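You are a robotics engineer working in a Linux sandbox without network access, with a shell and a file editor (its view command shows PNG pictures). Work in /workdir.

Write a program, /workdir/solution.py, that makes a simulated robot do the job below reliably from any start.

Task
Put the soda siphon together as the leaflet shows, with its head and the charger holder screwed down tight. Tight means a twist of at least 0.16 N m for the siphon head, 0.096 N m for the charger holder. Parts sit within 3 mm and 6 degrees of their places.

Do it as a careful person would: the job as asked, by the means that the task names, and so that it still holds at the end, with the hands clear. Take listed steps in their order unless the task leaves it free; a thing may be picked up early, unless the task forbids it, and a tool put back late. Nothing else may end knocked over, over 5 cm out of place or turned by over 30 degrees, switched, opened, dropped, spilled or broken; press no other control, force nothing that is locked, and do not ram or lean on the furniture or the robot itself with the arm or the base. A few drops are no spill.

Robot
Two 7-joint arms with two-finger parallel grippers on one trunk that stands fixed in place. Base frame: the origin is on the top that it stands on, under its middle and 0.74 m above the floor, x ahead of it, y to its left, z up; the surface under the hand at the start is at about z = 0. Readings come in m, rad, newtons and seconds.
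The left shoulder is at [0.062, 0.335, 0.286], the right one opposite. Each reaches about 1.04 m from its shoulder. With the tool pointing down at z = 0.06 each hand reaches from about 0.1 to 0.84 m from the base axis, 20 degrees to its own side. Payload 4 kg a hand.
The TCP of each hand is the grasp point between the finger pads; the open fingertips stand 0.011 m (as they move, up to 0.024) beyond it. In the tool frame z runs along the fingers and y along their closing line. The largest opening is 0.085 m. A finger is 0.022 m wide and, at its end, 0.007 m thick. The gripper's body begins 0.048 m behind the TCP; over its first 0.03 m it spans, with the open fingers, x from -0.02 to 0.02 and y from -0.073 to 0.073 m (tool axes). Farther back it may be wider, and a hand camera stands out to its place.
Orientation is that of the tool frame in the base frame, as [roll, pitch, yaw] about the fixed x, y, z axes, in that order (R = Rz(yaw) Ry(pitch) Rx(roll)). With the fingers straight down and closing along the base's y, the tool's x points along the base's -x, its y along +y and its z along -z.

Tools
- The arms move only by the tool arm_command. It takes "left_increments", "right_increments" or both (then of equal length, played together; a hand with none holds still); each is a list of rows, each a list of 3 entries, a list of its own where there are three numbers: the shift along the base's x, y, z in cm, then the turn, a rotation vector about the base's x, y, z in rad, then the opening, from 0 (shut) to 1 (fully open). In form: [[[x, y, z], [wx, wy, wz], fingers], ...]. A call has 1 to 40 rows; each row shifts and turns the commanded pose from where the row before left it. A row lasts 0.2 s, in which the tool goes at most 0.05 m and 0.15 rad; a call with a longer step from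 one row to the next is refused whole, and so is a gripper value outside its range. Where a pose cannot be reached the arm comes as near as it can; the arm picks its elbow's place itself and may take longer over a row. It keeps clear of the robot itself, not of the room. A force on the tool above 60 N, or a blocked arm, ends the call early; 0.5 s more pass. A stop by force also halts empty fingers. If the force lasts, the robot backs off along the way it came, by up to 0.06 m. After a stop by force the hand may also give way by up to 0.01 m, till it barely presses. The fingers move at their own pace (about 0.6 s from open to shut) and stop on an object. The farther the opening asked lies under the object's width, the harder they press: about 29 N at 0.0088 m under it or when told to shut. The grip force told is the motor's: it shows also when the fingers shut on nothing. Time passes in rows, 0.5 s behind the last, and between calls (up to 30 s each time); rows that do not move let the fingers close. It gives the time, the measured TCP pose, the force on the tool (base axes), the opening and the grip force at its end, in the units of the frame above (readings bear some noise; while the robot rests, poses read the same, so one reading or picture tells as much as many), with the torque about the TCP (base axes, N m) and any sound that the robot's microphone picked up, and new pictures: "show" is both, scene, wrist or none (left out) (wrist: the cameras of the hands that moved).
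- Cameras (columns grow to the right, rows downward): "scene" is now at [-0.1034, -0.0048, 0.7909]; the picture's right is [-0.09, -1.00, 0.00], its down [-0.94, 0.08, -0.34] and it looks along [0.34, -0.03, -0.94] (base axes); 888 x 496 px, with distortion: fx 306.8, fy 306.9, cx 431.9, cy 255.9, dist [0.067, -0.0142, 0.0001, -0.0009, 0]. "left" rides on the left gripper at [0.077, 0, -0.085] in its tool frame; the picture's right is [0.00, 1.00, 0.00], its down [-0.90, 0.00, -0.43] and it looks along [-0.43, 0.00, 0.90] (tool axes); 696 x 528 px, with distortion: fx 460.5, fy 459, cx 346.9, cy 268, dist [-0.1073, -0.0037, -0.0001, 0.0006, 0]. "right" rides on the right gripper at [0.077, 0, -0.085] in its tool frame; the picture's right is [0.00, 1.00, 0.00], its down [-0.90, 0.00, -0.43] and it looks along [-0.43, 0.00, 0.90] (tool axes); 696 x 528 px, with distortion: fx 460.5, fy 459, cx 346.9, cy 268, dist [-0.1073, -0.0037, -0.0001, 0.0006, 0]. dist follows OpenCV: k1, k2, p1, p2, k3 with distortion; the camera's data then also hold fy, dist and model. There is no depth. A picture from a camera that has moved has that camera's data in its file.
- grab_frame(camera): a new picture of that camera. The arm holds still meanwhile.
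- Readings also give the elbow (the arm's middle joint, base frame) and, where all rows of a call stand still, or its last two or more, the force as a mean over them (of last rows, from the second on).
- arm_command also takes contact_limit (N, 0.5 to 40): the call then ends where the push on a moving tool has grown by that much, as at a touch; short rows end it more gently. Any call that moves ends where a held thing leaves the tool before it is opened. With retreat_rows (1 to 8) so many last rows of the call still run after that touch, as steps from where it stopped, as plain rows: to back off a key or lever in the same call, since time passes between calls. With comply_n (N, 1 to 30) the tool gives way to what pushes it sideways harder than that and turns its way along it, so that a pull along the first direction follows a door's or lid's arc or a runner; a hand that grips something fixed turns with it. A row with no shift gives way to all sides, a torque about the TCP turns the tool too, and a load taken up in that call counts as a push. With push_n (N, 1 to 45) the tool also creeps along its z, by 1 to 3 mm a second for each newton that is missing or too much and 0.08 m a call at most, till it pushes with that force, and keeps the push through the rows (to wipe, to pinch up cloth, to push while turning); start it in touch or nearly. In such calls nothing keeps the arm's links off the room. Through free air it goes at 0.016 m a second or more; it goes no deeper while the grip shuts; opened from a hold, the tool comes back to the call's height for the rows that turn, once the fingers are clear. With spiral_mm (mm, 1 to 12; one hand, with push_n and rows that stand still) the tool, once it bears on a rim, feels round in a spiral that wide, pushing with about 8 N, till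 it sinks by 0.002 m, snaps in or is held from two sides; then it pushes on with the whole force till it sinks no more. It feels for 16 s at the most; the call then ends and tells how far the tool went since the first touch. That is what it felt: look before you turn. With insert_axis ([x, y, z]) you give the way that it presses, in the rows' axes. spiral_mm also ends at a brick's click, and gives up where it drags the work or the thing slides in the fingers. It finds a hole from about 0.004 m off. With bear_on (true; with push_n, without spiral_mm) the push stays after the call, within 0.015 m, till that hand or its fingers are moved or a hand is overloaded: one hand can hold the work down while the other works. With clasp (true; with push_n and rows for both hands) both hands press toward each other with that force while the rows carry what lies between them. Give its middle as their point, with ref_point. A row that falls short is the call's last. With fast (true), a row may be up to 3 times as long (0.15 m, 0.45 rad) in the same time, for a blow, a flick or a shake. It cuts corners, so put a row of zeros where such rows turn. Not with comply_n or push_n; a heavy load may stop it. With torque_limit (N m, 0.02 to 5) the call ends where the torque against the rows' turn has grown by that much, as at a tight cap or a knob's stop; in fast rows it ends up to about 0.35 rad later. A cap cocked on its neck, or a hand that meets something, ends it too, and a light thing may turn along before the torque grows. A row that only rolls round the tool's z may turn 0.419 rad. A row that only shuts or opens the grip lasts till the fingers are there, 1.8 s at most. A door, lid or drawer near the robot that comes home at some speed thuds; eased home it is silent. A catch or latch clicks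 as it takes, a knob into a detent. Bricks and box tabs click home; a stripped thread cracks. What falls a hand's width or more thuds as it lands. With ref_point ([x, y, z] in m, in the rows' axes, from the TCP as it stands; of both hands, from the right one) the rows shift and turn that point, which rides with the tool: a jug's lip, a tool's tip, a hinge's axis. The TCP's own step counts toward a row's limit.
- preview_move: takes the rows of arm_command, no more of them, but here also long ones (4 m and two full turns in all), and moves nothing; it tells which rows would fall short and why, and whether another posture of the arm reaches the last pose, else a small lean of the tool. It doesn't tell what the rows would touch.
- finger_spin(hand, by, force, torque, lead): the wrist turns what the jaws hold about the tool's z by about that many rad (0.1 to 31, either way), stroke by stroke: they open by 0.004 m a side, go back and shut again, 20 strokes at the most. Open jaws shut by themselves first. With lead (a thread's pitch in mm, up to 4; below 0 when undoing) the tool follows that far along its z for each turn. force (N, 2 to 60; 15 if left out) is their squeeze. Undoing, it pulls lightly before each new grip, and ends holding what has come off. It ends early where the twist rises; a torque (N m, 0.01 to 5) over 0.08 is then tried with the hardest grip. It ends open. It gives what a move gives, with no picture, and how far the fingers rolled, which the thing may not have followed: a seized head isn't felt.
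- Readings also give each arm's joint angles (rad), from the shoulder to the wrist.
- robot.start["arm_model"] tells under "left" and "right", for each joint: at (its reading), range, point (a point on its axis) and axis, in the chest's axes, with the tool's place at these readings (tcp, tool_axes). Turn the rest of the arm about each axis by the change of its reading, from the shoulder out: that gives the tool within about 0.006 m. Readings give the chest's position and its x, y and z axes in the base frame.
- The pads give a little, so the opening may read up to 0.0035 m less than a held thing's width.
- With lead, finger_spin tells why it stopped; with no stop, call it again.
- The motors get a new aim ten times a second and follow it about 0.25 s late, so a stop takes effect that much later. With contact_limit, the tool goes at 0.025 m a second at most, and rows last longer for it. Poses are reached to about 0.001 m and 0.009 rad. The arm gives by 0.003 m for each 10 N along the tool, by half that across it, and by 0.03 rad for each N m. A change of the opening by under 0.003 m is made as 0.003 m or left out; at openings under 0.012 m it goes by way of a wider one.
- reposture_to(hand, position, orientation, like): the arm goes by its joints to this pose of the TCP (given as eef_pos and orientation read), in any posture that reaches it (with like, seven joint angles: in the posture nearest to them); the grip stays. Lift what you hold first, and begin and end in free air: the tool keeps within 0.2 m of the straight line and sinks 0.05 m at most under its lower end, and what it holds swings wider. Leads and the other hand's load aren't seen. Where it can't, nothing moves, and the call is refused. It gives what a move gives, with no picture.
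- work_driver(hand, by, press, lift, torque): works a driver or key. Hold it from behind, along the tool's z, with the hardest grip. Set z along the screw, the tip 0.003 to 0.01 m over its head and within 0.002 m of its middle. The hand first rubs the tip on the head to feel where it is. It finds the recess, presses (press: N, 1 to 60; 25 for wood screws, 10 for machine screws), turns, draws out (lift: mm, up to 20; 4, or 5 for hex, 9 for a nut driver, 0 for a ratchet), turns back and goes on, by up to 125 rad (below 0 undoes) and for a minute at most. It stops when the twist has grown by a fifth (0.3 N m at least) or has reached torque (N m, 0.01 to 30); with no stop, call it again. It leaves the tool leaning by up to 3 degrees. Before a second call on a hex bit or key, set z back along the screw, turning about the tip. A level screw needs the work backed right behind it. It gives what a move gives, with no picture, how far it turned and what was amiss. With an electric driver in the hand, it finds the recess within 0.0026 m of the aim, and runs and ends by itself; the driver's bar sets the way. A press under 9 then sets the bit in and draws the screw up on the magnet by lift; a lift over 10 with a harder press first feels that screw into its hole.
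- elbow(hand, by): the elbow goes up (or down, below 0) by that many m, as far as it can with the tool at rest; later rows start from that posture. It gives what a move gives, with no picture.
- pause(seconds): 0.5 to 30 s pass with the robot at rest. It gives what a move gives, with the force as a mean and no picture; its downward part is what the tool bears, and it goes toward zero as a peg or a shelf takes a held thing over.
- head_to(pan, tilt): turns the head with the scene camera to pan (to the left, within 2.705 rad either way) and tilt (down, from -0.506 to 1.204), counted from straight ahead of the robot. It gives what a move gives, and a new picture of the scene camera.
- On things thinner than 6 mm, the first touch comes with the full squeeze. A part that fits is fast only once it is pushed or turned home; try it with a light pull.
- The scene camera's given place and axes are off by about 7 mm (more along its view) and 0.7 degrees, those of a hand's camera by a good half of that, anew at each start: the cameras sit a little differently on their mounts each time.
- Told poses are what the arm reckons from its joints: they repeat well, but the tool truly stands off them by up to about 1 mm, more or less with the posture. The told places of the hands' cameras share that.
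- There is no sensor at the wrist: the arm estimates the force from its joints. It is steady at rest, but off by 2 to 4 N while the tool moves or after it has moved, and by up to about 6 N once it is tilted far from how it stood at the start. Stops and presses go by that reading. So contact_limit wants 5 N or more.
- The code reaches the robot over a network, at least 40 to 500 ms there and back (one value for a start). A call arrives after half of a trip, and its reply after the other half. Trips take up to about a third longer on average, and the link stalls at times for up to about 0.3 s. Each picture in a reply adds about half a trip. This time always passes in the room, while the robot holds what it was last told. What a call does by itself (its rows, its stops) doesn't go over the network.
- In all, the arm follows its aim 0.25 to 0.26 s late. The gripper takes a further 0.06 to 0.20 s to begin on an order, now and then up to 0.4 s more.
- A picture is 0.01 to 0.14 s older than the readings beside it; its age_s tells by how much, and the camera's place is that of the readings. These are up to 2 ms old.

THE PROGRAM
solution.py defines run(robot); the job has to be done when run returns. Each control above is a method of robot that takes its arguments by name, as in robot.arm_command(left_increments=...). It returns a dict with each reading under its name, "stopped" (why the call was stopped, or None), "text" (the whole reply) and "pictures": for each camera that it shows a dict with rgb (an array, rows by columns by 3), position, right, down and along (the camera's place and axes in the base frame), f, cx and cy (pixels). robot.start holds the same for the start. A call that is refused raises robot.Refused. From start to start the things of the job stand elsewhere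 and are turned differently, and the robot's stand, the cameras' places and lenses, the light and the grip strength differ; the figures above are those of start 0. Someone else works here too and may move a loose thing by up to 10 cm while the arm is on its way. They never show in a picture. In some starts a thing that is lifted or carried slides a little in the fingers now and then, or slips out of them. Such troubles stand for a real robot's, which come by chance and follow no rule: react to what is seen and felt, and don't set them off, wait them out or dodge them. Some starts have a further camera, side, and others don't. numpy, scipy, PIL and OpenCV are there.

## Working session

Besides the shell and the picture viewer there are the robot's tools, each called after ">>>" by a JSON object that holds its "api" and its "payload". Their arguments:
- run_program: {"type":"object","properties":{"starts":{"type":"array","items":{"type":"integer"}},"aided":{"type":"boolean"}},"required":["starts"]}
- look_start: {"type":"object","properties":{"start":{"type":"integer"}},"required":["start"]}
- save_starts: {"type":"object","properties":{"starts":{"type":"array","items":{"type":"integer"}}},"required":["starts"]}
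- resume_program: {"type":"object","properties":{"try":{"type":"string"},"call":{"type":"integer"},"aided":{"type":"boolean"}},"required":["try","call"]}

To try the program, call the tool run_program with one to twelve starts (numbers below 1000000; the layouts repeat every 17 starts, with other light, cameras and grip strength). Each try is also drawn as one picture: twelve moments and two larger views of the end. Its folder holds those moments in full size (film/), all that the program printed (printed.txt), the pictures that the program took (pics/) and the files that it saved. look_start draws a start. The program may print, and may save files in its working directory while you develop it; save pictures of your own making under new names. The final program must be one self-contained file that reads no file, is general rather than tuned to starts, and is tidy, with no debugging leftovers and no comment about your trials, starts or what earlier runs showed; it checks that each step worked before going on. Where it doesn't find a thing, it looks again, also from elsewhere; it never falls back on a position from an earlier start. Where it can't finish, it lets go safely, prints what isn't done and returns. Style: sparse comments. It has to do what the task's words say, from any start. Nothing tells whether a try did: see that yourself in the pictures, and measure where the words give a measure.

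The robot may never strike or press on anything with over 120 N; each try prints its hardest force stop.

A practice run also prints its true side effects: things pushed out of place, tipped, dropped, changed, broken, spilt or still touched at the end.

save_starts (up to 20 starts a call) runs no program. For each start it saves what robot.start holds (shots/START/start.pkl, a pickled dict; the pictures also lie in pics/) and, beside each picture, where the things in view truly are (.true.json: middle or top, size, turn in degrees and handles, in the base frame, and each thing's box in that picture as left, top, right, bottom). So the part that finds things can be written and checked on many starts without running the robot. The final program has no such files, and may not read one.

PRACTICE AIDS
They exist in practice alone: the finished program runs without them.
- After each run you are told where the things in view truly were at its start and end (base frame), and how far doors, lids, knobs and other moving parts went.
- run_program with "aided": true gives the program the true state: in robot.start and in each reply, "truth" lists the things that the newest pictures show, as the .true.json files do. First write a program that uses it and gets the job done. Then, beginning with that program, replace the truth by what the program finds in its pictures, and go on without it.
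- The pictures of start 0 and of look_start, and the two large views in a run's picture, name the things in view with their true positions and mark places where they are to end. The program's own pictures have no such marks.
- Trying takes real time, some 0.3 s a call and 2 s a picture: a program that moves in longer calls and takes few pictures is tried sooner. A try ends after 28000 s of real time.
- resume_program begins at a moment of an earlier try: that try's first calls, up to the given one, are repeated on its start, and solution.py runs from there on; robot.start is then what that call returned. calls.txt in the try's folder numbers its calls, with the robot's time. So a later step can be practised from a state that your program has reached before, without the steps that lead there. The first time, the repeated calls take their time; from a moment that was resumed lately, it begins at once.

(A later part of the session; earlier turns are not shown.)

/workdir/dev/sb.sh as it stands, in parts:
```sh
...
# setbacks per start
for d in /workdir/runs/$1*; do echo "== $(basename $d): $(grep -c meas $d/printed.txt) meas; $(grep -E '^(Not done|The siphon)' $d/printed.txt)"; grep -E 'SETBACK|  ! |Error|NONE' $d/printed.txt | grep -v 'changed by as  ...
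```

View /tmp/a.png

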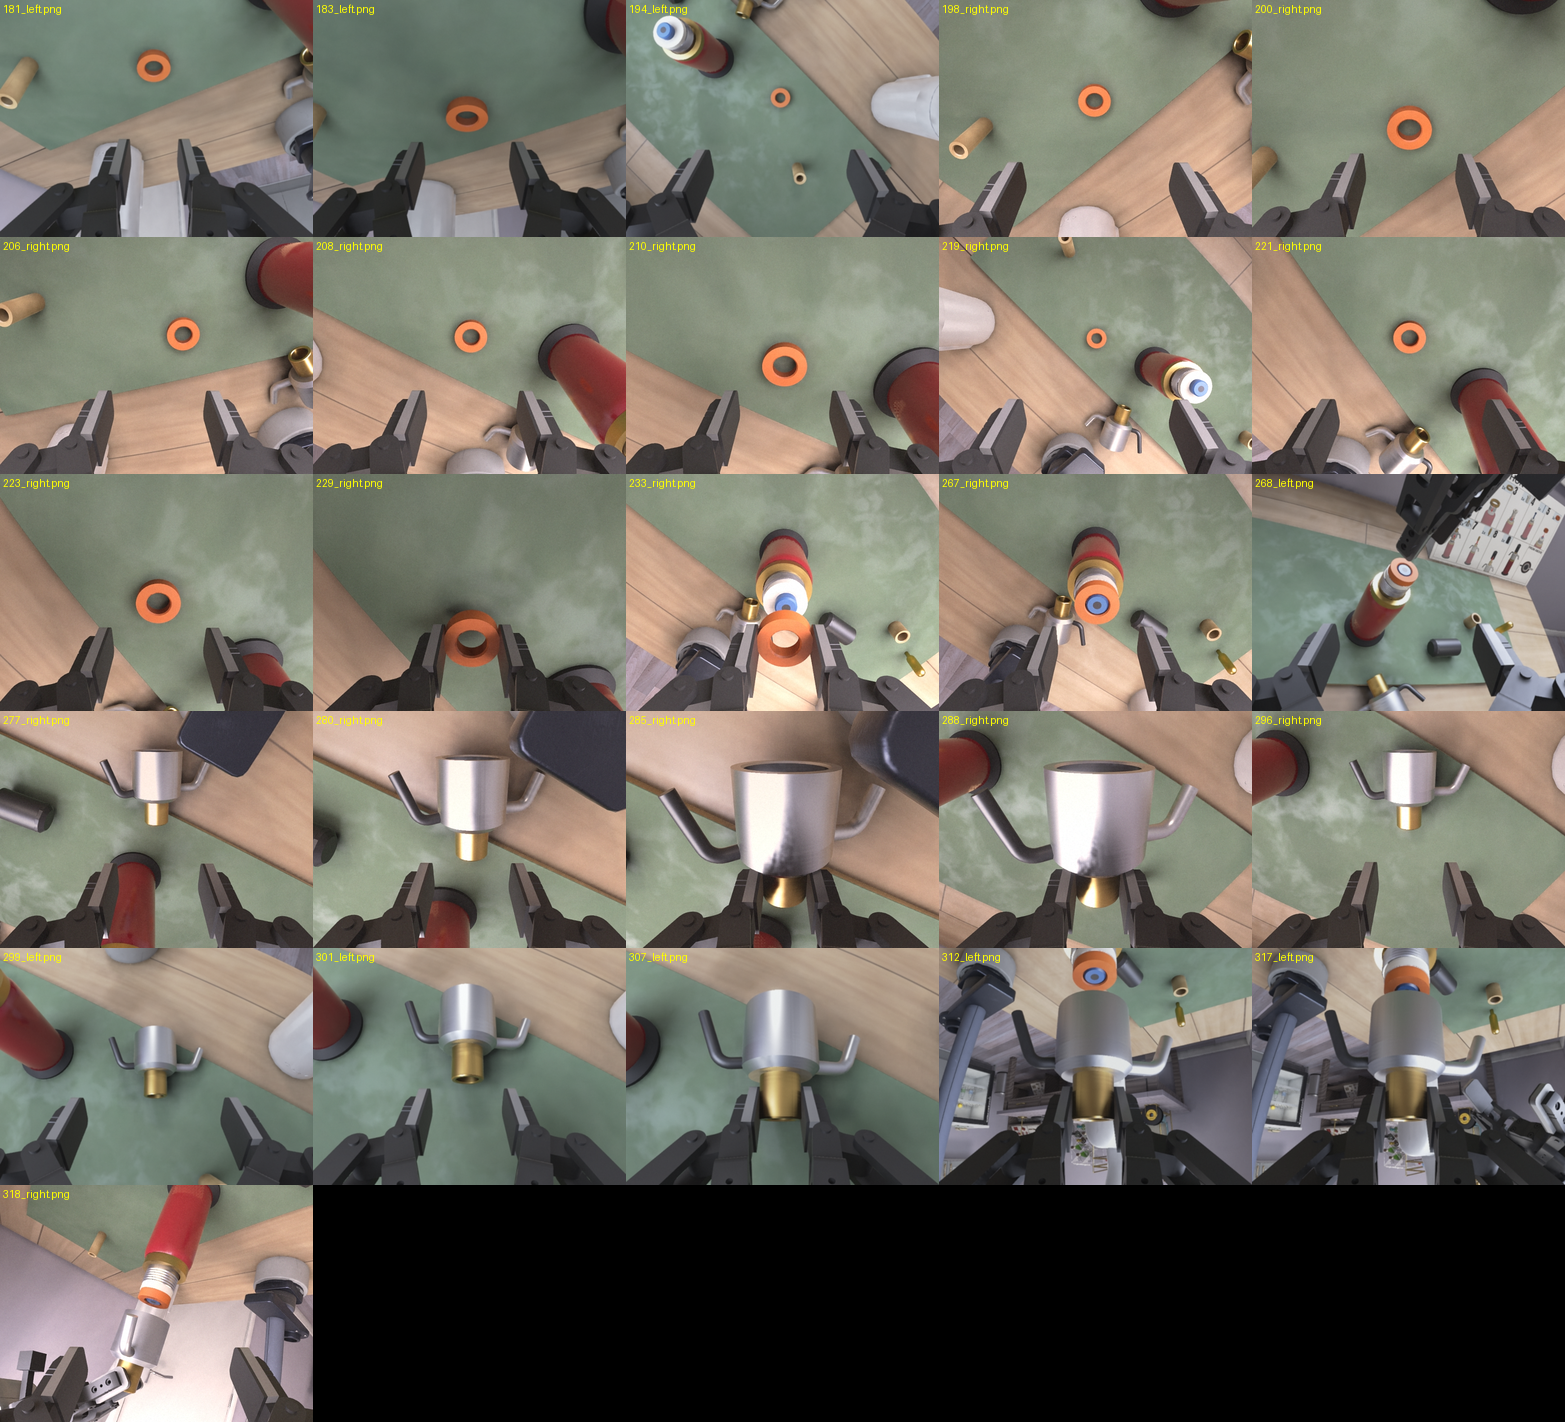

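View /tmp/b.png

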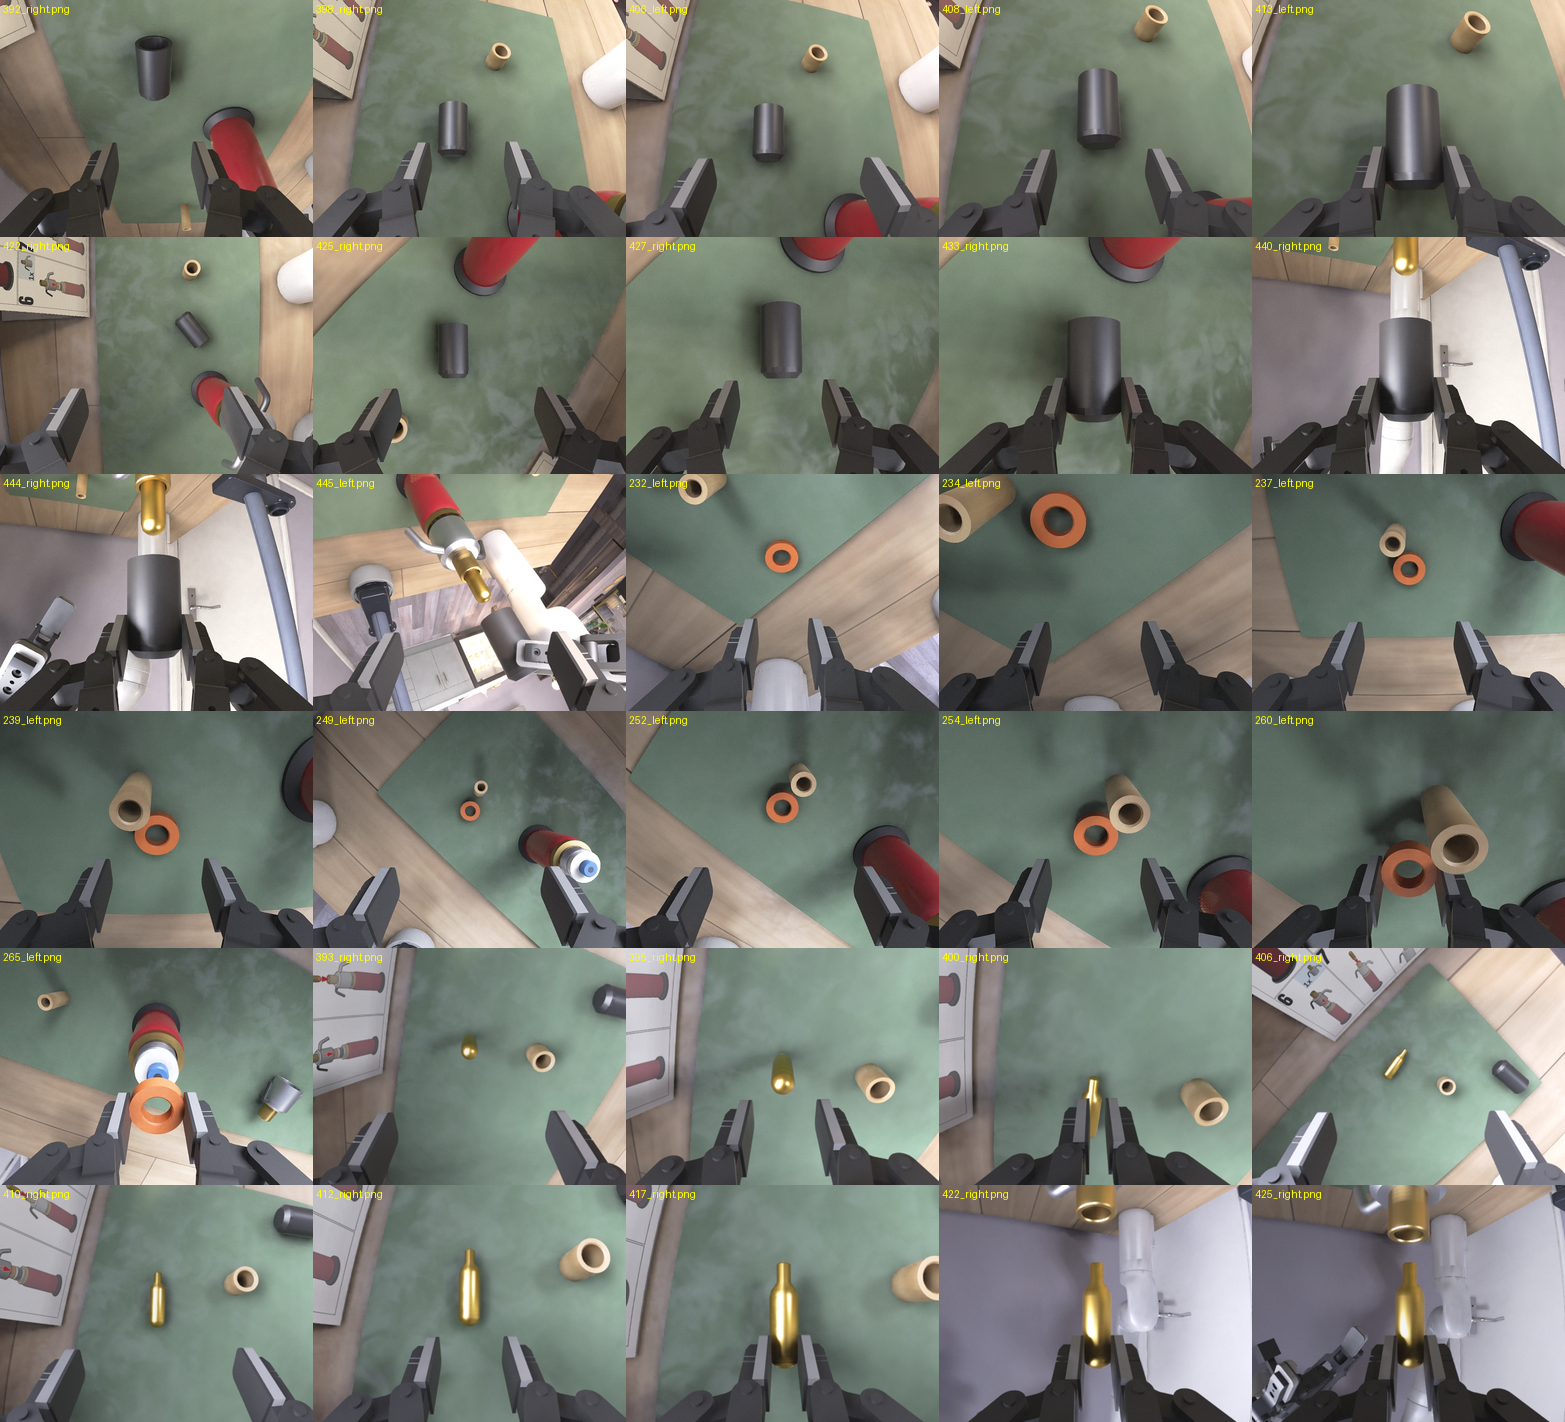

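```bash
cd /workdir; cat dev/dbg.py; cat dev/x2.py; sed -n 150,196p runs/038_start224/calls.txt | tr '\n' ';'
```

```text
import pickle,time,sys
np.set_printoptions(precision=3,suppress=True,linewidth=170)
_N=[0]; _fit=fit; _LOG=[]
def _overlay(shot,shapes,middle,half,size=360,others=Shape()):
    c=shot.project(middle); z=size/(2*half); M=np.array([[z,0,size/2-z*c[0]],[0,z,size/2-z*c[1]]])
    im=cv2.warpAffine((255*(np.clip(shot.rgb,0,255)/255)**0.8).astype(np.uint8),M,(size,size),flags=cv2.INTER_CUBIC)
    for sh,col in zip(shapes,[(255,0,255),(0,255,255),(255,255,0)]*5):
        uv=shot.outline(sh,middle,others,pixels=max(1.5,7/z))[1]
        for u in uv@M[:,:2].T+M[:,2]: cv2.circle(im,(int(round(u[0]*16)),int(round(u[1]*16))),12,col,-1,cv2.LINE_AA,4)
    return im
def _save(tag,shot,shapes,middle,r):
    _N[0]+=1; im=_overlay(shot,shapes,middle,r/shot.pixel_size(middle)); cv2.putText(im,f'{_N[0]} {tag}',(4,14),0,0.45,(255,255,0),1,cv2.LINE_AA)
    cv2.imwrite(f'ov_{_N[0]:03d}.jpg',im[...,::-1])
def _wrap(cls,name,after=None,before=None):
    f=getattr(cls,name)
    def g(self,*a,**k):
        if before: before(self,*a,**k)
        r=f(self,*a,**k)
        if after: after(self,r,*a,**k)
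        return r
    setattr(cls,name,g)
def _shot(self,r,camera): self._last=r; self.bench and setattr(self.bench,'_last',r)
_wrap(Worker,'shot',_shot)
def _track(self,r,kind,shot,*a):
    p=self.loose[kind]; _save(f'track {kind.name} {r and round(r*1000,1)}',shot,[self.shape(kind).at(p)],p.map(kind.body.middle),kind.body.bound*1.4)
_wrap(Bench,'track',_track)
def _hold0(self,hand,*shots): self._before=self.held[hand].pose; _BEST[0]=0
def _hold(self,r,hand,shot,*more):
    k,g,h=self.held[hand]; p=shot.tool@h; self._moved=np.linalg.norm(h.p-self._before.p)*1000
    if not getattr(self,'_meas',0):
        print('   held',k.name,f'sup {_BEST[0]:.2f} moved {self._moved:.1f} lean',np.degrees(np.arctan2(-h.axis[0],-h.axis[2])).round(1),'w',self.body.opening(hand),self.body.reading[hand+'_finger_force'])
        _save(f'held {k.name}',shot,[k.shape.at(p)],p.map(k.body.middle*0.3),max(0.04,k.body.bound*1.2))
    self._hsup=_BEST[0]
_wrap(Worker,'check_hold',_hold,_hold0)
def _reach(self,kind,plan,*a,**k): g=plan.grasp; print('  reach',kind.name,plan.hand,'lean',np.degrees(g.lean).round(),'spare',g.spare,'cost',round(plan.cost,1),'t',self.body.reading['clock'])
_wrap(Worker,'reach',None,_reach)
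_SUP=[0]; _BEST=[0]
def _locate(self,r,shots,*a): self._shots=shots; self._sup=_SUP[0]
def fit(*a,**k):
    r=_fit(*a,**k); _SUP[0]=r.support; _BEST[0]=max(_BEST[0],r.support); return r
_wrap(Bench,'locate',_locate)
def _pres(self,r,kind,*a): print(f'    presence {kind.name} {r:.2f}')
_wrap(Bench,'presence',_pres)
def _m0(self,*a): self._meas=1
def _m1(self,r,kind,hands):
    self._meas=0; B=self.bench; part,mouth=r; b=B.loose[BOTTLE]
    d=b.R.T@(part.p-mouth)*1000
    print(f'    meas {kind.name} n{len(hands)} off {d[0]:.2f} {d[1]:.2f} z {b.unmap(part.p)[2]*1000:.1f} tilt {np.degrees(angle_between(part.axis,b.axis)):.2f} sup {B._sup:.2f} {self._hsup:.2f} moved {self._moved:.1f} bz {b.p[2]*1000:.1f} mouth {(b.unmap(mouth)*1000).round(1)} F',self.body.force(hands[0]),'t',self.body.reading['clock'])
    for s in B._shots: _save(f'meas {kind.name}',s,[kind.shape.at(part),B.shape(BOTTLE).at(b)],mouth+0.005*UP,0.05)
_wrap(Job,'measure',_m1,_m0)
def _insp(self,r,kind,shots,*a,**k):
    if k.get('cover'): return
    p=self.loose[BOTTLE].inv()@r.pose; print(f'    inspect {kind.name}',((p.map(kind.height*UP)-kind.height*UP)*1000).round(1),f'tilt {np.degrees(angle_between(p.axis,UP)):.1f} spin {np.degrees(np.arctan2(p.R[1,0],p.R[0,0])):.0f} sup {r.support:.2f}')
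    for s in shots: _save(f'insp {kind.name}',s,[kind.shape.at(r.pose),self.things(kind)],r.pose.map(kind.height*UP*0.8),0.06)
_wrap(Bench,'inspect',_insp)
def _watch(self,r,hand,point,*a):
    if len(r)>1:
        e=(self.body.pose(r[1])@MOUNT).p-point; o=(self.body.pose(hand)@MOUNT).p-point
        print('   watch',r[1],'slant',np.degrees(angle_between(e,UP)).round(),'across',np.degrees(angle_between(e*[1,1,0],o*[1,1,0])).round(),'t',self.body.reading['clock'])
    else: print('   watch NONE')
_wrap(Job,'watch',_watch)
def _line(self,r,hand,goal,*a,**k):
    if VERB[0]:
        p=self.pose(hand); print('      line',hand[0],'err',((p.p-goal.p)*1000).round(2),(rotvec(p.R@goal.R.T)*1000).round(1),r,'F',self.force(hand),'M',self.reading[hand+'_moment'],'w',self.opening(hand),self.reading[hand+'_finger_force'],'t',self.reading['clock'])
VERB=[0]
def _spin(self,r,kind,hand,turns,**k): print('   spin',turns,r,self.body.reading.get('fingers rolled'),self.body.reading.get('strokes'),'tcp',self.body.pose(hand).p,self.body.reading.get('sound'),'t',self.body.reading['clock'])
_wrap(Job,'spin',_spin)
_wrap(Body,'line',_line)
_CALLS=[0]
def _count(self,*a,**k): _CALLS[0]+=1
_wrap(Body,'call',_count); _wrap(Worker,'picture',_count)
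def dump(job,tag):
    pickle.dump(({q.name:(p.p,p.R) for q,p in job.bench.loose.items()},{q.name:(p.p,p.R) for q,p in job.bench.mounted.items()},(job.bench.board.p,job.bench.board.R),{h:(m.p,m.R) for h,m in job.mount.items()},job.gains,{h:(job.body.aim[h].p,job.body.aim[h].R) for h in HANDS},job.body.asked,job.body.robot.start['arm_model'] and {k:v for k,v in job.body.robot.start.items() if k not in('pictures','truth')}),open(f'state_{tag}.pkl','wb')); print('DUMP',tag,job.body.reading['clock'],'calls',_CALLS[0])
def restore(robot,run,tag):
    import glob
    K={k.name:k for k in KINDS}; l,m,b,mo,g,aim,asked,st=pickle.load(open(glob.glob(f'/workdir/runs/{run}*/state_{tag}.pkl')[0],'rb'))
    now={k:v for k,v in robot.start.items() if k!='arm_model'}; robot.start=st; job=Job(robot); job.body.reading.update(now); job.bench=Bench(Pose(*b),job.body.frame)
    job.bench.loose={K[k]:Pose(*v) for k,v in l.items()}; job.bench.mounted={K[k]:Pose(*v) for k,v in m.items()}
    job.mount={h:Pose(*v) for h,v in mo.items()}; job.gains=g; job.body.aim={h:Pose(*v) for h,v in aim.items()}; job.body.asked=asked
    job.seated=set(job.bench.mounted); job.done=set(job.seated); job.bench.lead={k:0.05 for k in KINDS}
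    return job

import traceback
_JOB=[None]
_fp=Job.fit_part
def _fit_part(self,kind):
    _JOB[0]=self
    try: _fp(self,kind)
    except Exception as e:
        print('SETBACK',type(e).__name__,str(e)[:200],'t',self.body.reading['clock'],'calls',_CALLS[0],[f.name for f in traceback.extract_tb(e.__traceback__)][2:]); raise
    dump(self,kind.name)
Job.fit_part=_fit_part
def _spot(self,r,kinds,shots,*a,**k): print('   spot',[(q.name,(self.loose[q].map(q.body.middle)).round(3).tolist(),round(float(self.loose[q].axis[2]),2)) if q in self.loose else q.name+'?' for q in kinds])
_wrap(Bench,'spot',_spot)
def _snd(self,r,name,**k):
    if r.get('sound') or r.get('stopped') and name!='finger_spin': print('      !',name,r.get('stopped'),'sound',r.get('sound'),'t',r['clock'])
_wrap(Body,'call',_snd)
_run=run
def run(robot):
    _run(robot)
    print(' '*1500)
150 300.2 s reposture_to;151 302.2 s reposture_to;152 302.7 s grab_frame;153 304.9 s arm_command;154 305.5 s grab_frame;155 307.2 s arm_command;156 309.6 s arm_command;157 312.1 s arm_command;158 313.4 s arm_command;159 315.0 s arm_command;160 317.0 s arm_command;161 318.4 s reposture_to;162 326.4 s reposture_to;163 328.1 s arm_command;164 328.7 s grab_frame;165 333.9 s reposture_to;166 338.5 s reposture_to;167 339.1 s grab_frame;168 341.2 s arm_command;169 341.8 s grab_frame;170 343.6 s arm_command;171 346.3 s arm_command;172 347.9 s arm_command;173 351.7 s reposture_to;174 352.3 s grab_frame;175 357.8 s reposture_to;176 358.3 s grab_frame;177 360.5 s arm_command;178 361.1 s grab_frame;179 362.9 s arm_command;180 365.4 s arm_command;181 367.2 s arm_command;182 368.6 s arm_command;183 370.5 s arm_command;184 373.1 s reposture_to;185 374.9 s arm_command;186 375.5 s grab_frame;187 380.1 s reposture_to;188 380.6 s grab_frame;189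 382.9 s arm_command;190 383.4 s grab_frame;191 385.3 s arm_command;192 387.9 s arm_command;193 389.3 s arm_command;194 391.0 s arm_command;195 391.6 s grab_frame;196 394.0 s arm_command;
```

```bash
cd /workdir; cat > solution.py <<'E'
def run(robot):
    print(robot.start.get('text'))
    print({k: v for k, v in robot.start.items() if k not in ('pictures', 'text', 'arm_model')})
    raise SystemExit
E
```

```text
(no output)
```

>>> {"api": "resume_program", "payload": {"try": "038_start224", "call": 157}}

```text
start 224: the program ran to its end; ended at 312 s after 0 calls; force stops 0; side effects: siphon seal is still touched; picture: runs/039_start224/film.png
truly, at the start (base frame, m): siphon bottle middle [0.249, 0.017, 0.09], turned 14.0 degrees; neck collar middle [0.091, 0.141, 0.006], turned 98.0 degrees; level sleeve middle [0.163, 0.244, 0.034], turned 100.0 degrees; riser tube middle [0.287, 0.282, 0.091], turned -90.0 degrees; rubber seal middle [0.213, 0.16, 0.014], turned 79.0 degrees; soda charger middle [0.267, -0.315, 0.042], turned -34.0 degrees; siphon head middle [0.12, -0.011, 0.025], turned 117.0 degrees; charger holder middle [0.218, -0.14, 0.027], turned 94.0 degrees; green work board middle [0.307, 0.022, 0.035], turned -90.0 degrees
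truly, at the end (base frame, m): siphon bottle middle [0.249, 0.017, 0.09], turned 14.0 degrees; neck collar middle [0.249, 0.018, 0.145], turned 75.0 degrees; level sleeve middle [0.25, 0.017, 0.154], turned -170.0 degrees; riser tube middle [0.251, 0.017, 0.107], turned -145.0 degrees; rubber seal middle [0.213, 0.16, 0.014], turned 79.0 degrees; soda charger middle [0.267, -0.315, 0.042], turned -34.0 degrees; siphon head middle [0.12, -0.011, 0.025], turned 117.0 degrees; charger holder middle [0.215, -0.14, 0.027], turned -175.0 degrees; green work board middle [0.307, 0.022, 0.035], turned -90.0 degrees
clock: 312.1
left_eef_pos: [0.2177, 0.1576, 0.0366]
left_orientation: [3.142, 0.44, -0.527]
left_contact_force: [0.6, -0.4, 1.3]
left_mean force: [0.63, -0.42, 1.64]
left_moment: [0.01, 0.22, 0.12]
left_opening: 0.0337
left_finger_force: 8.7
left_joint angles: [0.698, 0.674, -0.026, 2.147, -0.098, 0.756, -0.11]
left_elbow: [0.2639, 0.1661, 0.6149]
right_eef_pos: [0.4074, -0.3286, 0.5097]
right_orientation: [-3.103, 0.018, -1.977]
right_contact_force: [-0.1, 1.4, -1.2]
right_mean force: [0.01, 1.49, -0.98]
right_moment: [-0.14, -0.07, -0.04]
right_opening: 0.0851
right_finger_force: 0.0
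right_joint angles: [0.026, 0.098, 0.031, 1.1, -0.003, 1.901, -1.976]
right_elbow: [0.1021, -0.3341, 0.7048]
left joints allow a turn about the tool's z of: [4.712, -4.363]
chest position: [-0.0, 0.0, 0.286]
chest axes: [[1.0, 0.0, 0.0], [0.0, 1.0, 0.0], [0.0, 0.0, 1.0]]
head pan, tilt: [0.113, 1.178]
stopped in row 1 (left hand): the held thing left the tool; the commanded pose is now the measured one
{'stopped': 'stopped in row 1 (left hand): the held thing left the tool; the commanded pose is now the measured one', 'clock': 312.1, 'left_eef_pos': [0.2177, 0.1576, 0.0366], 'left_orientation': [3.142, 0.44, -0.527], 'left_contact_force': [0.6, -0.4, 1.3], 'left_mean force': [0.63, -0.42, 1.64], 'left_moment': [0.01, 0.22, 0.12], 'left_opening': 0.0337, 'left_finger_force': 8.7, 'left_joint angles': [0.698, 0.674, -0.026, 2.147, -0.098, 0.756, -0.11], 'left_elbow': [0.2639, 0.1661, 0.6149], 'right_eef_pos': [0.4074, -0.3286, 0.5097], 'right_orientation': [-3.103, 0.018, -1.977], 'right_contact_force': [-0.1, 1.4, -1.2], 'right_mean force': [0.01, 1.49, -0.98], 'right_moment': [-0.14, -0.07, -0.04], 'right_opening': 0.0851, 'right_finger_force': 0.0, 'right_joint angles': [0.026, 0.098, 0.031, 1.1, -0.003, 1.901, -1.976], 'right_elbow': [0.1021, -0.3341, 0.7048], "left joints allow a turn about the tool's z of": [4.712, -4.363], 'chest position': [-0.0, 0.0, 0.286], 'chest axes': [[1.0, 0.0, 0.0], [0.0, 1.0, 0.0], [0.0, 0.0, 1.0]], 'head pan, tilt': [0.113, 1.178], 'stopped in row 1 (left hand)': 'the held thing left the tool; the commanded pose is now the measured one'}
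```

>>> {"api": "resume_program", "payload": {"try": "038_start224", "call": 158}}

```text
start 224: the program ran to its end; ended at 314 s after 0 calls; force stops 0; side effects: none; picture: runs/040_start224/film.png
truly, at the start (base frame, m): siphon bottle middle [0.249, 0.017, 0.09], turned 14.0 degrees; neck collar middle [0.091, 0.141, 0.006], turned 98.0 degrees; level sleeve middle [0.163, 0.244, 0.034], turned 100.0 degrees; riser tube middle [0.287, 0.282, 0.091], turned -90.0 degrees; rubber seal middle [0.213, 0.16, 0.014], turned 79.0 degrees; soda charger middle [0.267, -0.315, 0.042], turned -34.0 degrees; siphon head middle [0.12, -0.011, 0.025], turned 117.0 degrees; charger holder middle [0.218, -0.14, 0.027], turned 94.0 degrees; green work board middle [0.307, 0.022, 0.035], turned -90.0 degrees
truly, at the end (base frame, m): siphon bottle middle [0.249, 0.017, 0.09], turned 14.0 degrees; neck collar middle [0.249, 0.018, 0.145], turned 75.0 degrees; level sleeve middle [0.25, 0.017, 0.154], turned -170.0 degrees; riser tube middle [0.251, 0.017, 0.107], turned -145.0 degrees; rubber seal middle [0.213, 0.16, 0.014], turned 78.0 degrees; soda charger middle [0.267, -0.315, 0.042], turned -34.0 degrees; siphon head middle [0.12, -0.011, 0.025], turned 117.0 degrees; charger holder middle [0.215, -0.14, 0.027], turned -175.0 degrees; green work board middle [0.307, 0.022, 0.035], turned -90.0 degrees
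clock: 313.4
left_eef_pos: [0.2176, 0.1577, 0.0506]
left_orientation: [3.142, 0.44, -0.527]
left_contact_force: [1.1, -1.0, 0.4]
left_moment: [0.35, 0.44, 0.0]
left_opening: 0.0311
left_finger_force: 0.0
left_joint angles: [0.698, 0.637, -0.026, 2.142, -0.094, 0.798, -0.115]
left_elbow: [0.2551, 0.1732, 0.624]
right_eef_pos: [0.4075, -0.3284, 0.5096]
right_orientation: [-3.103, 0.018, -1.978]
right_contact_force: [0.0, 1.4, -1.0]
right_moment: [-0.14, -0.05, -0.04]
right_opening: 0.0851
right_finger_force: 0.0
right_joint angles: [0.026, 0.098, 0.03, 1.1, -0.003, 1.901, -1.976]
right_elbow: [0.1019, -0.3342, 0.705]
left joints allow a turn about the tool's z of: [4.712, -4.363]
chest position: [-0.0, 0.0, 0.286]
chest axes: [[1.0, 0.0, 0.0], [0.0, 1.0, 0.0], [0.0, 0.0, 1.0]]
head pan, tilt: [0.113, 1.178]
stopped in row 2 (left hand): the held thing left the tool; the commanded pose is now the measured one
{'stopped': 'stopped in row 2 (left hand): the held thing left the tool; the commanded pose is now the measured one', 'clock': 313.4, 'left_eef_pos': [0.2176, 0.1577, 0.0506], 'left_orientation': [3.142, 0.44, -0.527], 'left_contact_force': [1.1, -1.0, 0.4], 'left_moment': [0.35, 0.44, 0.0], 'left_opening': 0.0311, 'left_finger_force': 0.0, 'left_joint angles': [0.698, 0.637, -0.026, 2.142, -0.094, 0.798, -0.115], 'left_elbow': [0.2551, 0.1732, 0.624], 'right_eef_pos': [0.4075, -0.3284, 0.5096], 'right_orientation': [-3.103, 0.018, -1.978], 'right_contact_force': [0.0, 1.4, -1.0], 'right_moment': [-0.14, -0.05, -0.04], 'right_opening': 0.0851, 'right_finger_force': 0.0, 'right_joint angles': [0.026, 0.098, 0.03, 1.1, -0.003, 1.901, -1.976], 'right_elbow': [0.1019, -0.3342, 0.705], "left joints allow a turn about the tool's z of": [4.712, -4.363], 'chest position': [-0.0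, 0.0, 0.286], 'chest axes': [[1.0, 0.0, 0.0], [0.0, 1.0, 0.0], [0.0, 0.0, 1.0]], 'head pan, tilt': [0.113, 1.178], 'stopped in row 2 (left hand)': 'the held thing left the tool; the commanded pose is now the measured one'}
```

>>> {"api": "resume_program", "payload": {"try": "038_start224", "call": 171}}

```text
start 224: the program ran to its end; ended at 347 s after 0 calls; force stops 0; side effects: siphon seal is still touched; picture: runs/041_start224/film.png
truly, at the start (base frame, m): siphon bottle middle [0.249, 0.017, 0.09], turned 14.0 degrees; neck collar middle [0.091, 0.141, 0.006], turned 98.0 degrees; level sleeve middle [0.163, 0.244, 0.034], turned 100.0 degrees; riser tube middle [0.287, 0.282, 0.091], turned -90.0 degrees; rubber seal middle [0.213, 0.16, 0.014], turned 79.0 degrees; soda charger middle [0.267, -0.315, 0.042], turned -34.0 degrees; siphon head middle [0.12, -0.011, 0.025], turned 117.0 degrees; charger holder middle [0.218, -0.14, 0.027], turned 94.0 degrees; green work board middle [0.307, 0.022, 0.035], turned -90.0 degrees
truly, at the end (base frame, m): siphon bottle middle [0.249, 0.017, 0.09], turned 14.0 degrees; neck collar middle [0.249, 0.018, 0.145], turned 75.0 degrees; level sleeve middle [0.25, 0.017, 0.154], turned -170.0 degrees; riser tube middle [0.251, 0.017, 0.107], turned -145.0 degrees; rubber seal middle [0.209, 0.132, 0.014], turned 78.0 degrees; soda charger middle [0.267, -0.315, 0.042], turned -34.0 degrees; siphon head middle [0.12, -0.011, 0.025], turned 117.0 degrees; charger holder middle [0.215, -0.14, 0.027], turned -175.0 degrees; green work board middle [0.307, 0.022, 0.035], turned -90.0 degrees
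clock: 346.3
left_eef_pos: [0.4076, 0.3286, 0.5088]
left_orientation: [-3.107, 0.021, -2.204]
left_contact_force: [1.9, 0.0, 0.4]
left_moment: [0.14, 0.39, -0.1]
left_opening: 0.0851
left_finger_force: 0.0
left_joint angles: [-0.002, 0.099, 0.002, 1.101, -0.005, 1.901, 2.208]
left_elbow: [0.1021, 0.3352, 0.704]
right_eef_pos: [0.2125, 0.1592, 0.0384]
right_orientation: [-3.141, 0.002, -0.787]
right_contact_force: [-0.3, 0.5, 0.7]
right_moment: [-0.13, -0.27, 0.08]
right_opening: 0.0562
right_finger_force: 0.4
right_joint angles: [1.262, 0.796, -0.005, 1.607, 0.003, 0.738, -2.056]
right_elbow: [0.1559, -0.0452, 0.58]
right joints allow a turn about the tool's z of: [1.571, -5.934]
chest position: [-0.0, 0.0, 0.286]
chest axes: [[1.0, 0.0, 0.0], [0.0, 1.0, 0.0], [0.0, 0.0, 1.0]]
head pan, tilt: [0.113, 1.178]
stopped in row 7 (right hand): the force on the tool changed by as much as was asked; the commanded pose now lies on the row's line, as far along as the tool got
{'stopped': "stopped in row 7 (right hand): the force on the tool changed by as much as was asked; the commanded pose now lies on the row's line, as far along as the tool got", 'clock': 346.3, 'left_eef_pos': [0.4076, 0.3286, 0.5088], 'left_orientation': [-3.107, 0.021, -2.204], 'left_contact_force': [1.9, 0.0, 0.4], 'left_moment': [0.14, 0.39, -0.1], 'left_opening': 0.0851, 'left_finger_force': 0.0, 'left_joint angles': [-0.002, 0.099, 0.002, 1.101, -0.005, 1.901, 2.208], 'left_elbow': [0.1021, 0.3352, 0.704], 'right_eef_pos': [0.2125, 0.1592, 0.0384], 'right_orientation': [-3.141, 0.002, -0.787], 'right_contact_force': [-0.3, 0.5, 0.7], 'right_moment': [-0.13, -0.27, 0.08], 'right_opening': 0.0562, 'right_finger_force': 0.4, 'right_joint angles': [1.262, 0.796, -0.005, 1.607, 0.003, 0.738, -2.056], 'right_elbow':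 [0.1559, -0.0452, 0.58], "right joints allow a turn about the tool's z of": [1.571, -5.934], 'chest position': [-0.0, 0.0, 0.286], 'chest axes': [[1.0, 0.0, 0.0], [0.0, 1.0, 0.0], [0.0, 0.0, 1.0]], 'head pan, tilt': [0.113, 1.178], 'stopped in row 7 (right hand)': "the force on the tool changed by as much as was asked; the commanded pose now lies on the row's line, as far along as the tool got"}
```

>>> {"api": "resume_program", "payload": {"try": "038_start224", "call": 181}}

```text
start 224: the program ran to its end; ended at 367 s after 0 calls; force stops 0; side effects: siphon seal is still touched; picture: runs/042_start224/film.png
truly, at the start (base frame, m): siphon bottle middle [0.249, 0.017, 0.09], turned 14.0 degrees; neck collar middle [0.091, 0.141, 0.006], turned 98.0 degrees; level sleeve middle [0.163, 0.244, 0.034], turned 100.0 degrees; riser tube middle [0.287, 0.282, 0.091], turned -90.0 degrees; rubber seal middle [0.213, 0.16, 0.014], turned 79.0 degrees; soda charger middle [0.267, -0.315, 0.042], turned -34.0 degrees; siphon head middle [0.12, -0.011, 0.025], turned 117.0 degrees; charger holder middle [0.218, -0.14, 0.027], turned 94.0 degrees; green work board middle [0.307, 0.022, 0.035], turned -90.0 degrees
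truly, at the end (base frame, m): siphon bottle middle [0.249, 0.017, 0.09], turned 14.0 degrees; neck collar middle [0.248, 0.017, 0.145], turned 69.0 degrees; level sleeve middle [0.25, 0.017, 0.154], turned -170.0 degrees; riser tube middle [0.25, 0.017, 0.107], turned -144.0 degrees; rubber seal middle [0.209, 0.132, 0.014], turned 77.0 degrees; soda charger middle [0.267, -0.315, 0.042], turned -34.0 degrees; siphon head middle [0.12, -0.011, 0.025], turned 117.0 degrees; charger holder middle [0.215, -0.14, 0.027], turned -175.0 degrees; green work board middle [0.307, 0.022, 0.035], turned -90.0 degrees
clock: 367.2
left_eef_pos: [0.4076, 0.3286, 0.5088]
left_orientation: [-3.107, 0.021, -2.204]
left_contact_force: [1.8, 0.0, 0.3]
left_mean force: [1.81, 0.01, 0.31]
left_moment: [0.1, 0.4, -0.09]
left_opening: 0.0851
left_finger_force: 0.0
left_joint angles: [-0.002, 0.099, 0.002, 1.101, -0.005, 1.901, 2.208]
left_elbow: [0.1019, 0.3351, 0.7039]
right_eef_pos: [0.2083, 0.1316, 0.034]
right_orientation: [3.142, 0.006, 0.525]
right_contact_force: [-1.4, 1.3, 0.9]
right_mean force: [-1.4, 1.37, 0.59]
right_moment: [-0.12, -0.26, 0.08]
right_opening: 0.0285
right_finger_force: 25.7
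right_joint angles: [1.236, 0.764, -0.03, 1.707, 0.026, 0.674, -0.752]
right_elbow: [0.1611, -0.0571, 0.5898]
right joints allow a turn about the tool's z of: [2.967, -4.712]
chest position: [-0.0, 0.0, 0.286]
chest axes: [[1.0, 0.0, 0.0], [0.0, 1.0, 0.0], [0.0, 0.0, 1.0]]
head pan, tilt: [0.113, 1.178]
{'stopped': None, 'clock': 367.2, 'left_eef_pos': [0.4076, 0.3286, 0.5088], 'left_orientation': [-3.107, 0.021, -2.204], 'left_contact_force': [1.8, 0.0, 0.3], 'left_mean force': [1.81, 0.01, 0.31], 'left_moment': [0.1, 0.4, -0.09], 'left_opening': 0.0851, 'left_finger_force': 0.0, 'left_joint angles': [-0.002, 0.099, 0.002, 1.101, -0.005, 1.901, 2.208], 'left_elbow': [0.1019, 0.3351, 0.7039], 'right_eef_pos': [0.2083, 0.1316, 0.034], 'right_orientation': [3.142, 0.006, 0.525], 'right_contact_force': [-1.4, 1.3, 0.9], 'right_mean force': [-1.4, 1.37, 0.59], 'right_moment': [-0.12, -0.26, 0.08], 'right_opening': 0.0285, 'right_finger_force': 25.7, 'right_joint angles': [1.236, 0.764, -0.03, 1.707, 0.026, 0.674, -0.752], 'right_elbow': [0.1611, -0.0571, 0.5898], "right joints allow a turn about the tool's z of": [2.967, -4.712], 'chest position': [-0.0, 0.0, 0.286], 'chest axes': [[1.0, 0.0, 0.0], [0.0, 1.0, 0.0], [0.0, 0.0, 1.0]], 'head pan, tilt': [0.113, 1.178]}
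```

```bash
cd /workdir; cp dev/final_v9.py solution.py
```

```text
(no output)
```

```bash
cd /workdir; grep -h "held seal" runs/0[12]*/printed.txt runs/03*/printed.txt | awk '{print $(NF-1), $NF}' | sort -n | uniq -c | awk '{printf "%s/%s(%s) ", $2,$3,$1}'; echo; grep -H -B4 "SETBACK.*seal" runs/02[1-9]*/printed.txt runs/03*/printed.txt | cut -c1-230 | sed 's/printed.txt//' | head -90
```

```text
0.0324/7.2(1) 0.0324/9.2(1) 0.0325/11.4(1) 0.0328/5.0(1) 0.0328/5.4(1) 0.0328/5.7(1) 0.0328/6.1(1) 0.0328/7.5(1) 0.0328/8.3(1) 0.0328/8.8(1) 0.0329/5.7(1) 0.0329/6.2(1) 0.0329/7.5(1) 0.0331/6.4(1) 0.0331/6.8(1) 0.0331/7.2(1) 0.0331/8.4(1) 0.0332/4.1(1) 0.0332/4.9(1) 0.0332/7.3(2) 0.0333/4.4(1) 0.0333/5.3(1) 0.0333/5.4(1) 0.0333/5.8(1) 0.0333/6.0(1) 0.0333/6.2(1) 0.0333/6.3(1) 0.0333/6.6(1) 0.0333/7.0(1) 0.0333/7.2(1) 0.0333/7.4(1) 0.0335/5.2(1) 0.0335/5.5(1) 0.0335/6.7(1) 0.0335/7.0(1) 0.0335/7.4(2) 0.0335/8.0(1) 0.0336/3.5(1) 0.0336/4.8(1) 0.0336/4.9(1) 0.0336/5.4(1) 0.0336/5.5(1) 0.0336/5.6(1) 0.0336/5.7(1) 0.0336/5.9(1) 0.0336/7.1(1) 0.0337/4.0(1) 0.0337/5.0(1) 0.0337/5.7(1) 0.0337/8.3(1) 0.0338/4.8(1) 0.0341/6.0(1) 0.0345/5.5(1) 0.0348/1.9(1) 0.0348/2.0(1) 0.0348/2.1(1) 
runs/021_start104/-    meas seal n2 off 0.41 -0.52 z 170.0 tilt 0.95 sup 0.67 0.68 tri -0.2 bz 8.4 mouth [  1.1  -0.1 179.4] F [-1.6 -0.8  3.6] t 312.2
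runs/021_start104/-    inspect seal [  1.5  -0.4 170.1] col 0.29 tilt 0.6 spin 136 sup 0.68
runs/021_start104/-    inspect seal [  1.5  -0.4 170.1] col 0.29 tilt 0.6 spin 136 sup 0.68
runs/021_start104/-   spot ['seal?']
runs/021_start104/:SETBACK Setback the seal is not where it was t 315.9 calls 216 ['seat', 'verify', 'forget']
--
runs/021_start104/-   spot ['seal?']
runs/021_start104/-   spot ['seal?']
runs/021_start104/-   spot ['seal?']
runs/021_start104/-   spot ['seal?']
runs/021_start104/:SETBACK Lost the seal is not to be found t 627.1 calls 338 ['find']
--
runs/021_start104/-   spot ['seal?']
runs/021_start104/-   spot ['seal?']
runs/021_start104/-   spot ['seal?']
runs/021_start104/-   spot ['seal?']
runs/021_start104/:SETBACK Lost the seal is not to be found t 934.1 calls 460 ['find']
--
runs/021_start106/-    meas seal n2 off -0.42 0.35 z 169.3 tilt 0.36 sup 0.63 0.20 tri 0.0 bz 9.0 mouth [  0.6  -0.  183. ] F [ 0.8 -2.3  2.1] t 318.7
runs/021_start106/-    inspect seal [  2.   -0.1 168.3] col 0.00 tilt 5.5 spin -20 sup 0.44
runs/021_start106/-    inspect seal [  1.5   0.1 164.8] col 0.00 tilt 4.7 spin -23 sup 0.49
runs/021_start106/-   spot ['seal?']
runs/021_start106/:SETBACK Setback the seal is not where it was t 322.8 calls 235 ['seat', 'verify', 'forget']
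--
runs/021_start108/-    inspect tube [-0.3  0.2 16.1] col 0.89 tilt 0.3 spin -23 sup 0.73
runs/021_start108/-DUMP tube 203.8 calls 166
runs/021_start108/-  reach seal left lean -12.0 beyond 0.0 spare 0.02 cost 2.2 t 203.8
runs/021_start108/-   spot ['seal?']
runs/021_start108/:SETBACK Setback the seal is not where it was t 213.5 calls 172 ['pick', 'g', 'reach', 'look_at', 'forget']
--
runs/023_start102/-    presence tube 0.68
runs/023_start102/-DUMP tube 286.6 calls 160
runs/023_start102/-  reach seal right lean 35.0 beyond 0.0063 spare 0.02 cost 2.3 t 286.6
runs/023_start102/-   spot [('seal', [-0.008, 0.221, 0.004], 1.0)]
runs/023_start102/:SETBACK Setback the seal is not where it was t 301.9 calls 166 ['pick', 'g', 'reach', 'look_at', 'forget']
runs/023_start102/-  reach seal right lean 35.0 beyond 0.0063 spare 0.02 cost 1.7 t 301.9
runs/023_start102/-   spot [('seal', [-0.026, 0.218, 0.004], 1.0)]
runs/023_start102/:SETBACK Setback the seal is not where it was t 307.4 calls 169 ['pick', 'g', 'reach', 'look_at', 'forget']
--
runs/023_start113/-    meas tube n2 off 1.21 4.06 z 14.7 tilt 1.92 sup 0.66 0.74 moved 4.1 bz 8.5 mouth [ -0.1  -0.5 169.9] F [-0.4 -0.9  3.2] t 301.8
runs/023_start113/-    inspect tube [ 0.2 -1.1 15.5] tilt 0.9 spin -90 sup 0.83
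runs/023_start113/-    presence tube 0.85
runs/023_start113/-DUMP tube 305.9 calls 176
runs/023_start113/:SETBACK Setback the seal is out of reach t 305.9 calls 176 ['pick']
runs/023_start113/-   spot [('seal', [0.229, 0.052, 0.009], 1.0)]
runs/023_start113/:SETBACK Setback the seal is out of reach t 322.5 calls 182 ['pick']
runs/023_start113/-   spot [('seal', [0.229, 0.053, 0.014], 1.0)]
runs/023_start113/-  reach seal left lean 0.0 beyond 0.0 spare 0.02 cost 0.9 t 326.3
runs/023_start113/:SETBACK Setback no room at the seal t 334.7 calls 190 ['pick', 'g', 'reach']
runs/023_start113/:SETBACK Setback the seal is out of reach t 334.7 calls 190 ['pick']
runs/023_start113/-   spot [('seal', [0.229, 0.053, 0.014], 1.0)]
runs/023_start113/-  reach seal left lean 0.0 beyond 0.0 spare 0.02 cost 0.9 t 342.5
runs/023_start113/:SETBACK Setback no room at the seal t 351.0 calls 199 ['pick', 'g', 'reach']
runs/023_start113/:SETBACK Setback the seal is out of reach t 351.0 calls 199 ['pick']
runs/023_start113/-   spot [('seal', [0.229, 0.052, 0.014], 1.0)]
runs/023_start113/-  reach seal left lean 0.0 beyond 0.0 spare 0.02 cost 0.9 t 358.3
runs/023_start113/:SETBACK Setback no room at the seal t 366.6 calls 208 ['pick', 'g', 'reach']
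runs/023_start113/:SETBACK Setback the seal is out of reach t 366.6 calls 208 ['pick']
runs/023_start113/-   spot [('seal', [0.229, 0.052, 0.014], 1.0)]
runs/023_start113/-  reach seal left lean 0.0 beyond 0.0 spare 0.02 cost 1.0 t 374.0
runs/023_start113/:SETBACK Setback no room at the seal t 383.9 calls 217 ['pick', 'g', 'reach']
runs/023_start113/:SETBACK Setback the seal is out of reach t 383.9 calls 217 ['pick']
runs/023_start113/-   spot [('seal', [0.229, 0.052, 0.014], 1.0)]
runs/023_start113/-  reach seal left lean 0.0 beyond 0.0 spare 0.02 cost 0.9 t 390.9
runs/023_start113/:SETBACK Setback no room at the seal t 399.4 calls 226 ['pick', 'g', 'reach']
runs/023_start113/:SETBACK Setback the seal is out of reach t 399.4 calls 226 ['pick']
runs/023_start113/-   spot [('seal', [0.229, 0.052, 0.014], 1.0)]
runs/023_start113/-  reach seal left lean 0.0 beyond 0.0 spare 0.02 cost 0.9 t 407.1
runs/023_start113/:SETBACK Setback no room at the seal t 414.7 calls 235 ['pick', 'g', 'reach']
runs/023_start113/:SETBACK Setback the seal is out of reach t 414.7 calls 235 ['pick']
runs/023_start113/-   spot [('seal', [0.228, 0.052, 0.014], 1.0)]
runs/023_start113/-  reach seal left lean 0.0 beyond 0.0 spare 0.02 cost 1.0 t 421.6
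runs/023_start113/:SETBACK Setback no room at the seal t 429.3 calls 244 ['pick', 'g', 'reach']
runs/023_start113/:SETBACK Setback the seal is out of reach t 429.3 calls 244 ['pick']
runs/023_start113/-   spot [('seal', [0.229, 0.053, 0.014], 1.0)]
runs/023_start113/-  reach seal left lean 0.0 beyond 0.0 spare 0.02 cost 0.9 t 436.8
runs/023_start113/:SETBACK Setback no room at the seal t 442.3 calls 251 ['pick', 'g', 'reach']
runs/023_start113/:SETBACK Setback the seal is out of reach t 442.3 calls 251 ['pick']
--
runs/023_start115/-      ! arm_command stopped in row 7 (left hand): the force on the tool changed by as much as was asked; the commanded pose now lies on the row's line, as far along as the tool got sound None t 276.1
runs/023_start115/-SETBACK Setback the left hand stopped: stopped in row 7 (left hand): the force on the tool changed by as much as was asked; the commanded pose now lies on the row's line, as far along as the tool got 
runs/023_start115/-  reach seal left lean 0.0 beyond 0.0 spare 0.02 cost 0.4 t 277.5
runs/023_start115/-   spot [('seal', [0.27, 0.038, 0.014], 1.0)]
runs/023_start115/:SETBACK Setback the seal is not where it was t 282.1 calls 186 ['pick', 'g', 'reach', 'look_at', 'forget']
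--
runs/027_start125/-    presence tube 0.80
runs/027_start125/-DUMP tube 223.1 calls 153
runs/027_start125/-  reach seal left lean -12.0 spare 0.02 cost 2.1 t 223.1
runs/027_start125/-   spot ['seal?']
runs/027_start125/:SETBACK Setback the seal is not where it was t 233.2 calls 159 ['pick', 'g', 'reach', 'look_at', 'forget']
```

```bash
cd /workdir; grep -H "SETBACK" runs/02[3-9]*/printed.txt runs/03*/printed.txt | sed 's/.*SETBACK//; s/ t [0-9.]* calls.*//' | cut -c1-120 | sort | uniq -c | sort -rn | head -50
```

```text
     41  Setback the holder is not where it was
     26  Setback the holder needs another grip
     20  Setback the sleeve is not where it was
     19  Setback the tube is out of reach
     19  Setback the holder is out of reach
     10  Setback the seal is out of reach
      8  Setback the right hand stopped: stopped in row 7 (right hand): the force on the tool changed by as much as was asked; t
      8  Setback the head needs another grip
      8  Setback no room at the seal
      7  Setback the holder has moved
      7  Setback stopped (left hand): the held thing left the tool; the commanded pose is now the measured one
      6  Setback stopped (right hand): the held thing left the tool; the commanded pose is now the measured one
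      5  Setback the head does not get tight
      5  Setback the collar is not where it was
      4  Setback the seal is not where it was
      4  Setback the other hand does not get at the tube
      4  Setback the charger needs another grip
      4  Setback no room at the collar
      4  Blocked no clear way for the right arm
      4  Blocked no clear way for the left arm
      3  Setback the left hand stopped: stopped in row 5 (left hand): the held thing left the tool; the commanded pose is now th
      3  Setback the head is not between the fingers
      3  Setback no room at the holder
      2  Setback the sleeve needs another grip
      2  Setback the sleeve has left the fingers
      2  Setback the right hand stopped: stopped in row 9 (right hand): the held thing left the tool; the commanded pose is now 
      2  Setback the right hand stopped: stopped in row 2 (right hand): the held thing left the tool; the commanded pose is now 
      2  Setback the left hand stopped: stopped in row 4 (left hand): the held thing left the tool; the commanded pose is now th
      2  Setback the left hand stopped: stopped in row 2 (left hand): the held thing left the tool; the commanded pose is now th
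      2  Setback the fingers missed the seal
      2  Setback the bottle is not where it was
      2  Lost the collar is not to be found
      1  Setback the right hand stopped: stopped in row 6 (right hand): the held thing left the tool; the commanded pose is now 
      1  Setback the right hand stopped: stopped in row 5 (right hand): the held thing left the tool; the commanded pose is now 
      1  Setback the right hand stopped: stopped in row 3 (right hand): the held thing left the tool; the commanded pose is now 
      1  Setback the right hand stopped: stopped in row 27 (right hand): the held thing left the tool; the commanded pose is now
      1  Setback the right hand stopped: stopped in row 25 (right hand): the held thing left the tool; the commanded pose is now
      1  Setback the right hand stopped: stopped in row 16 (right hand): the held thing left the tool; the commanded pose is now
      1  Setback the right hand stopped: stopped in row 1 (right hand): the held thing left the tool; the commanded pose is now 
      1  Setback the left hand stopped: stopped in row 7 (left hand): the force on the tool changed by as much as was asked; the
      1  Setback the holder is not to be found
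      1  Setback the holder is not between the fingers
      1  Setback the holder has left the fingers
      1  Setback the head is not where it was
      1  Setback the fingers missed the sleeve
      1  Setback the fingers missed the collar
      1  Setback the charger is not where it was
      1  Setback no room at the tube
      1  Setback no room at the head
      1  Setback no room at the bottle
```

```bash
cd /workdir; cmp solution.py dev/final_v9.py && cmp solution.py runs/038_start224/solution.py && echo same
```

```text
same
```

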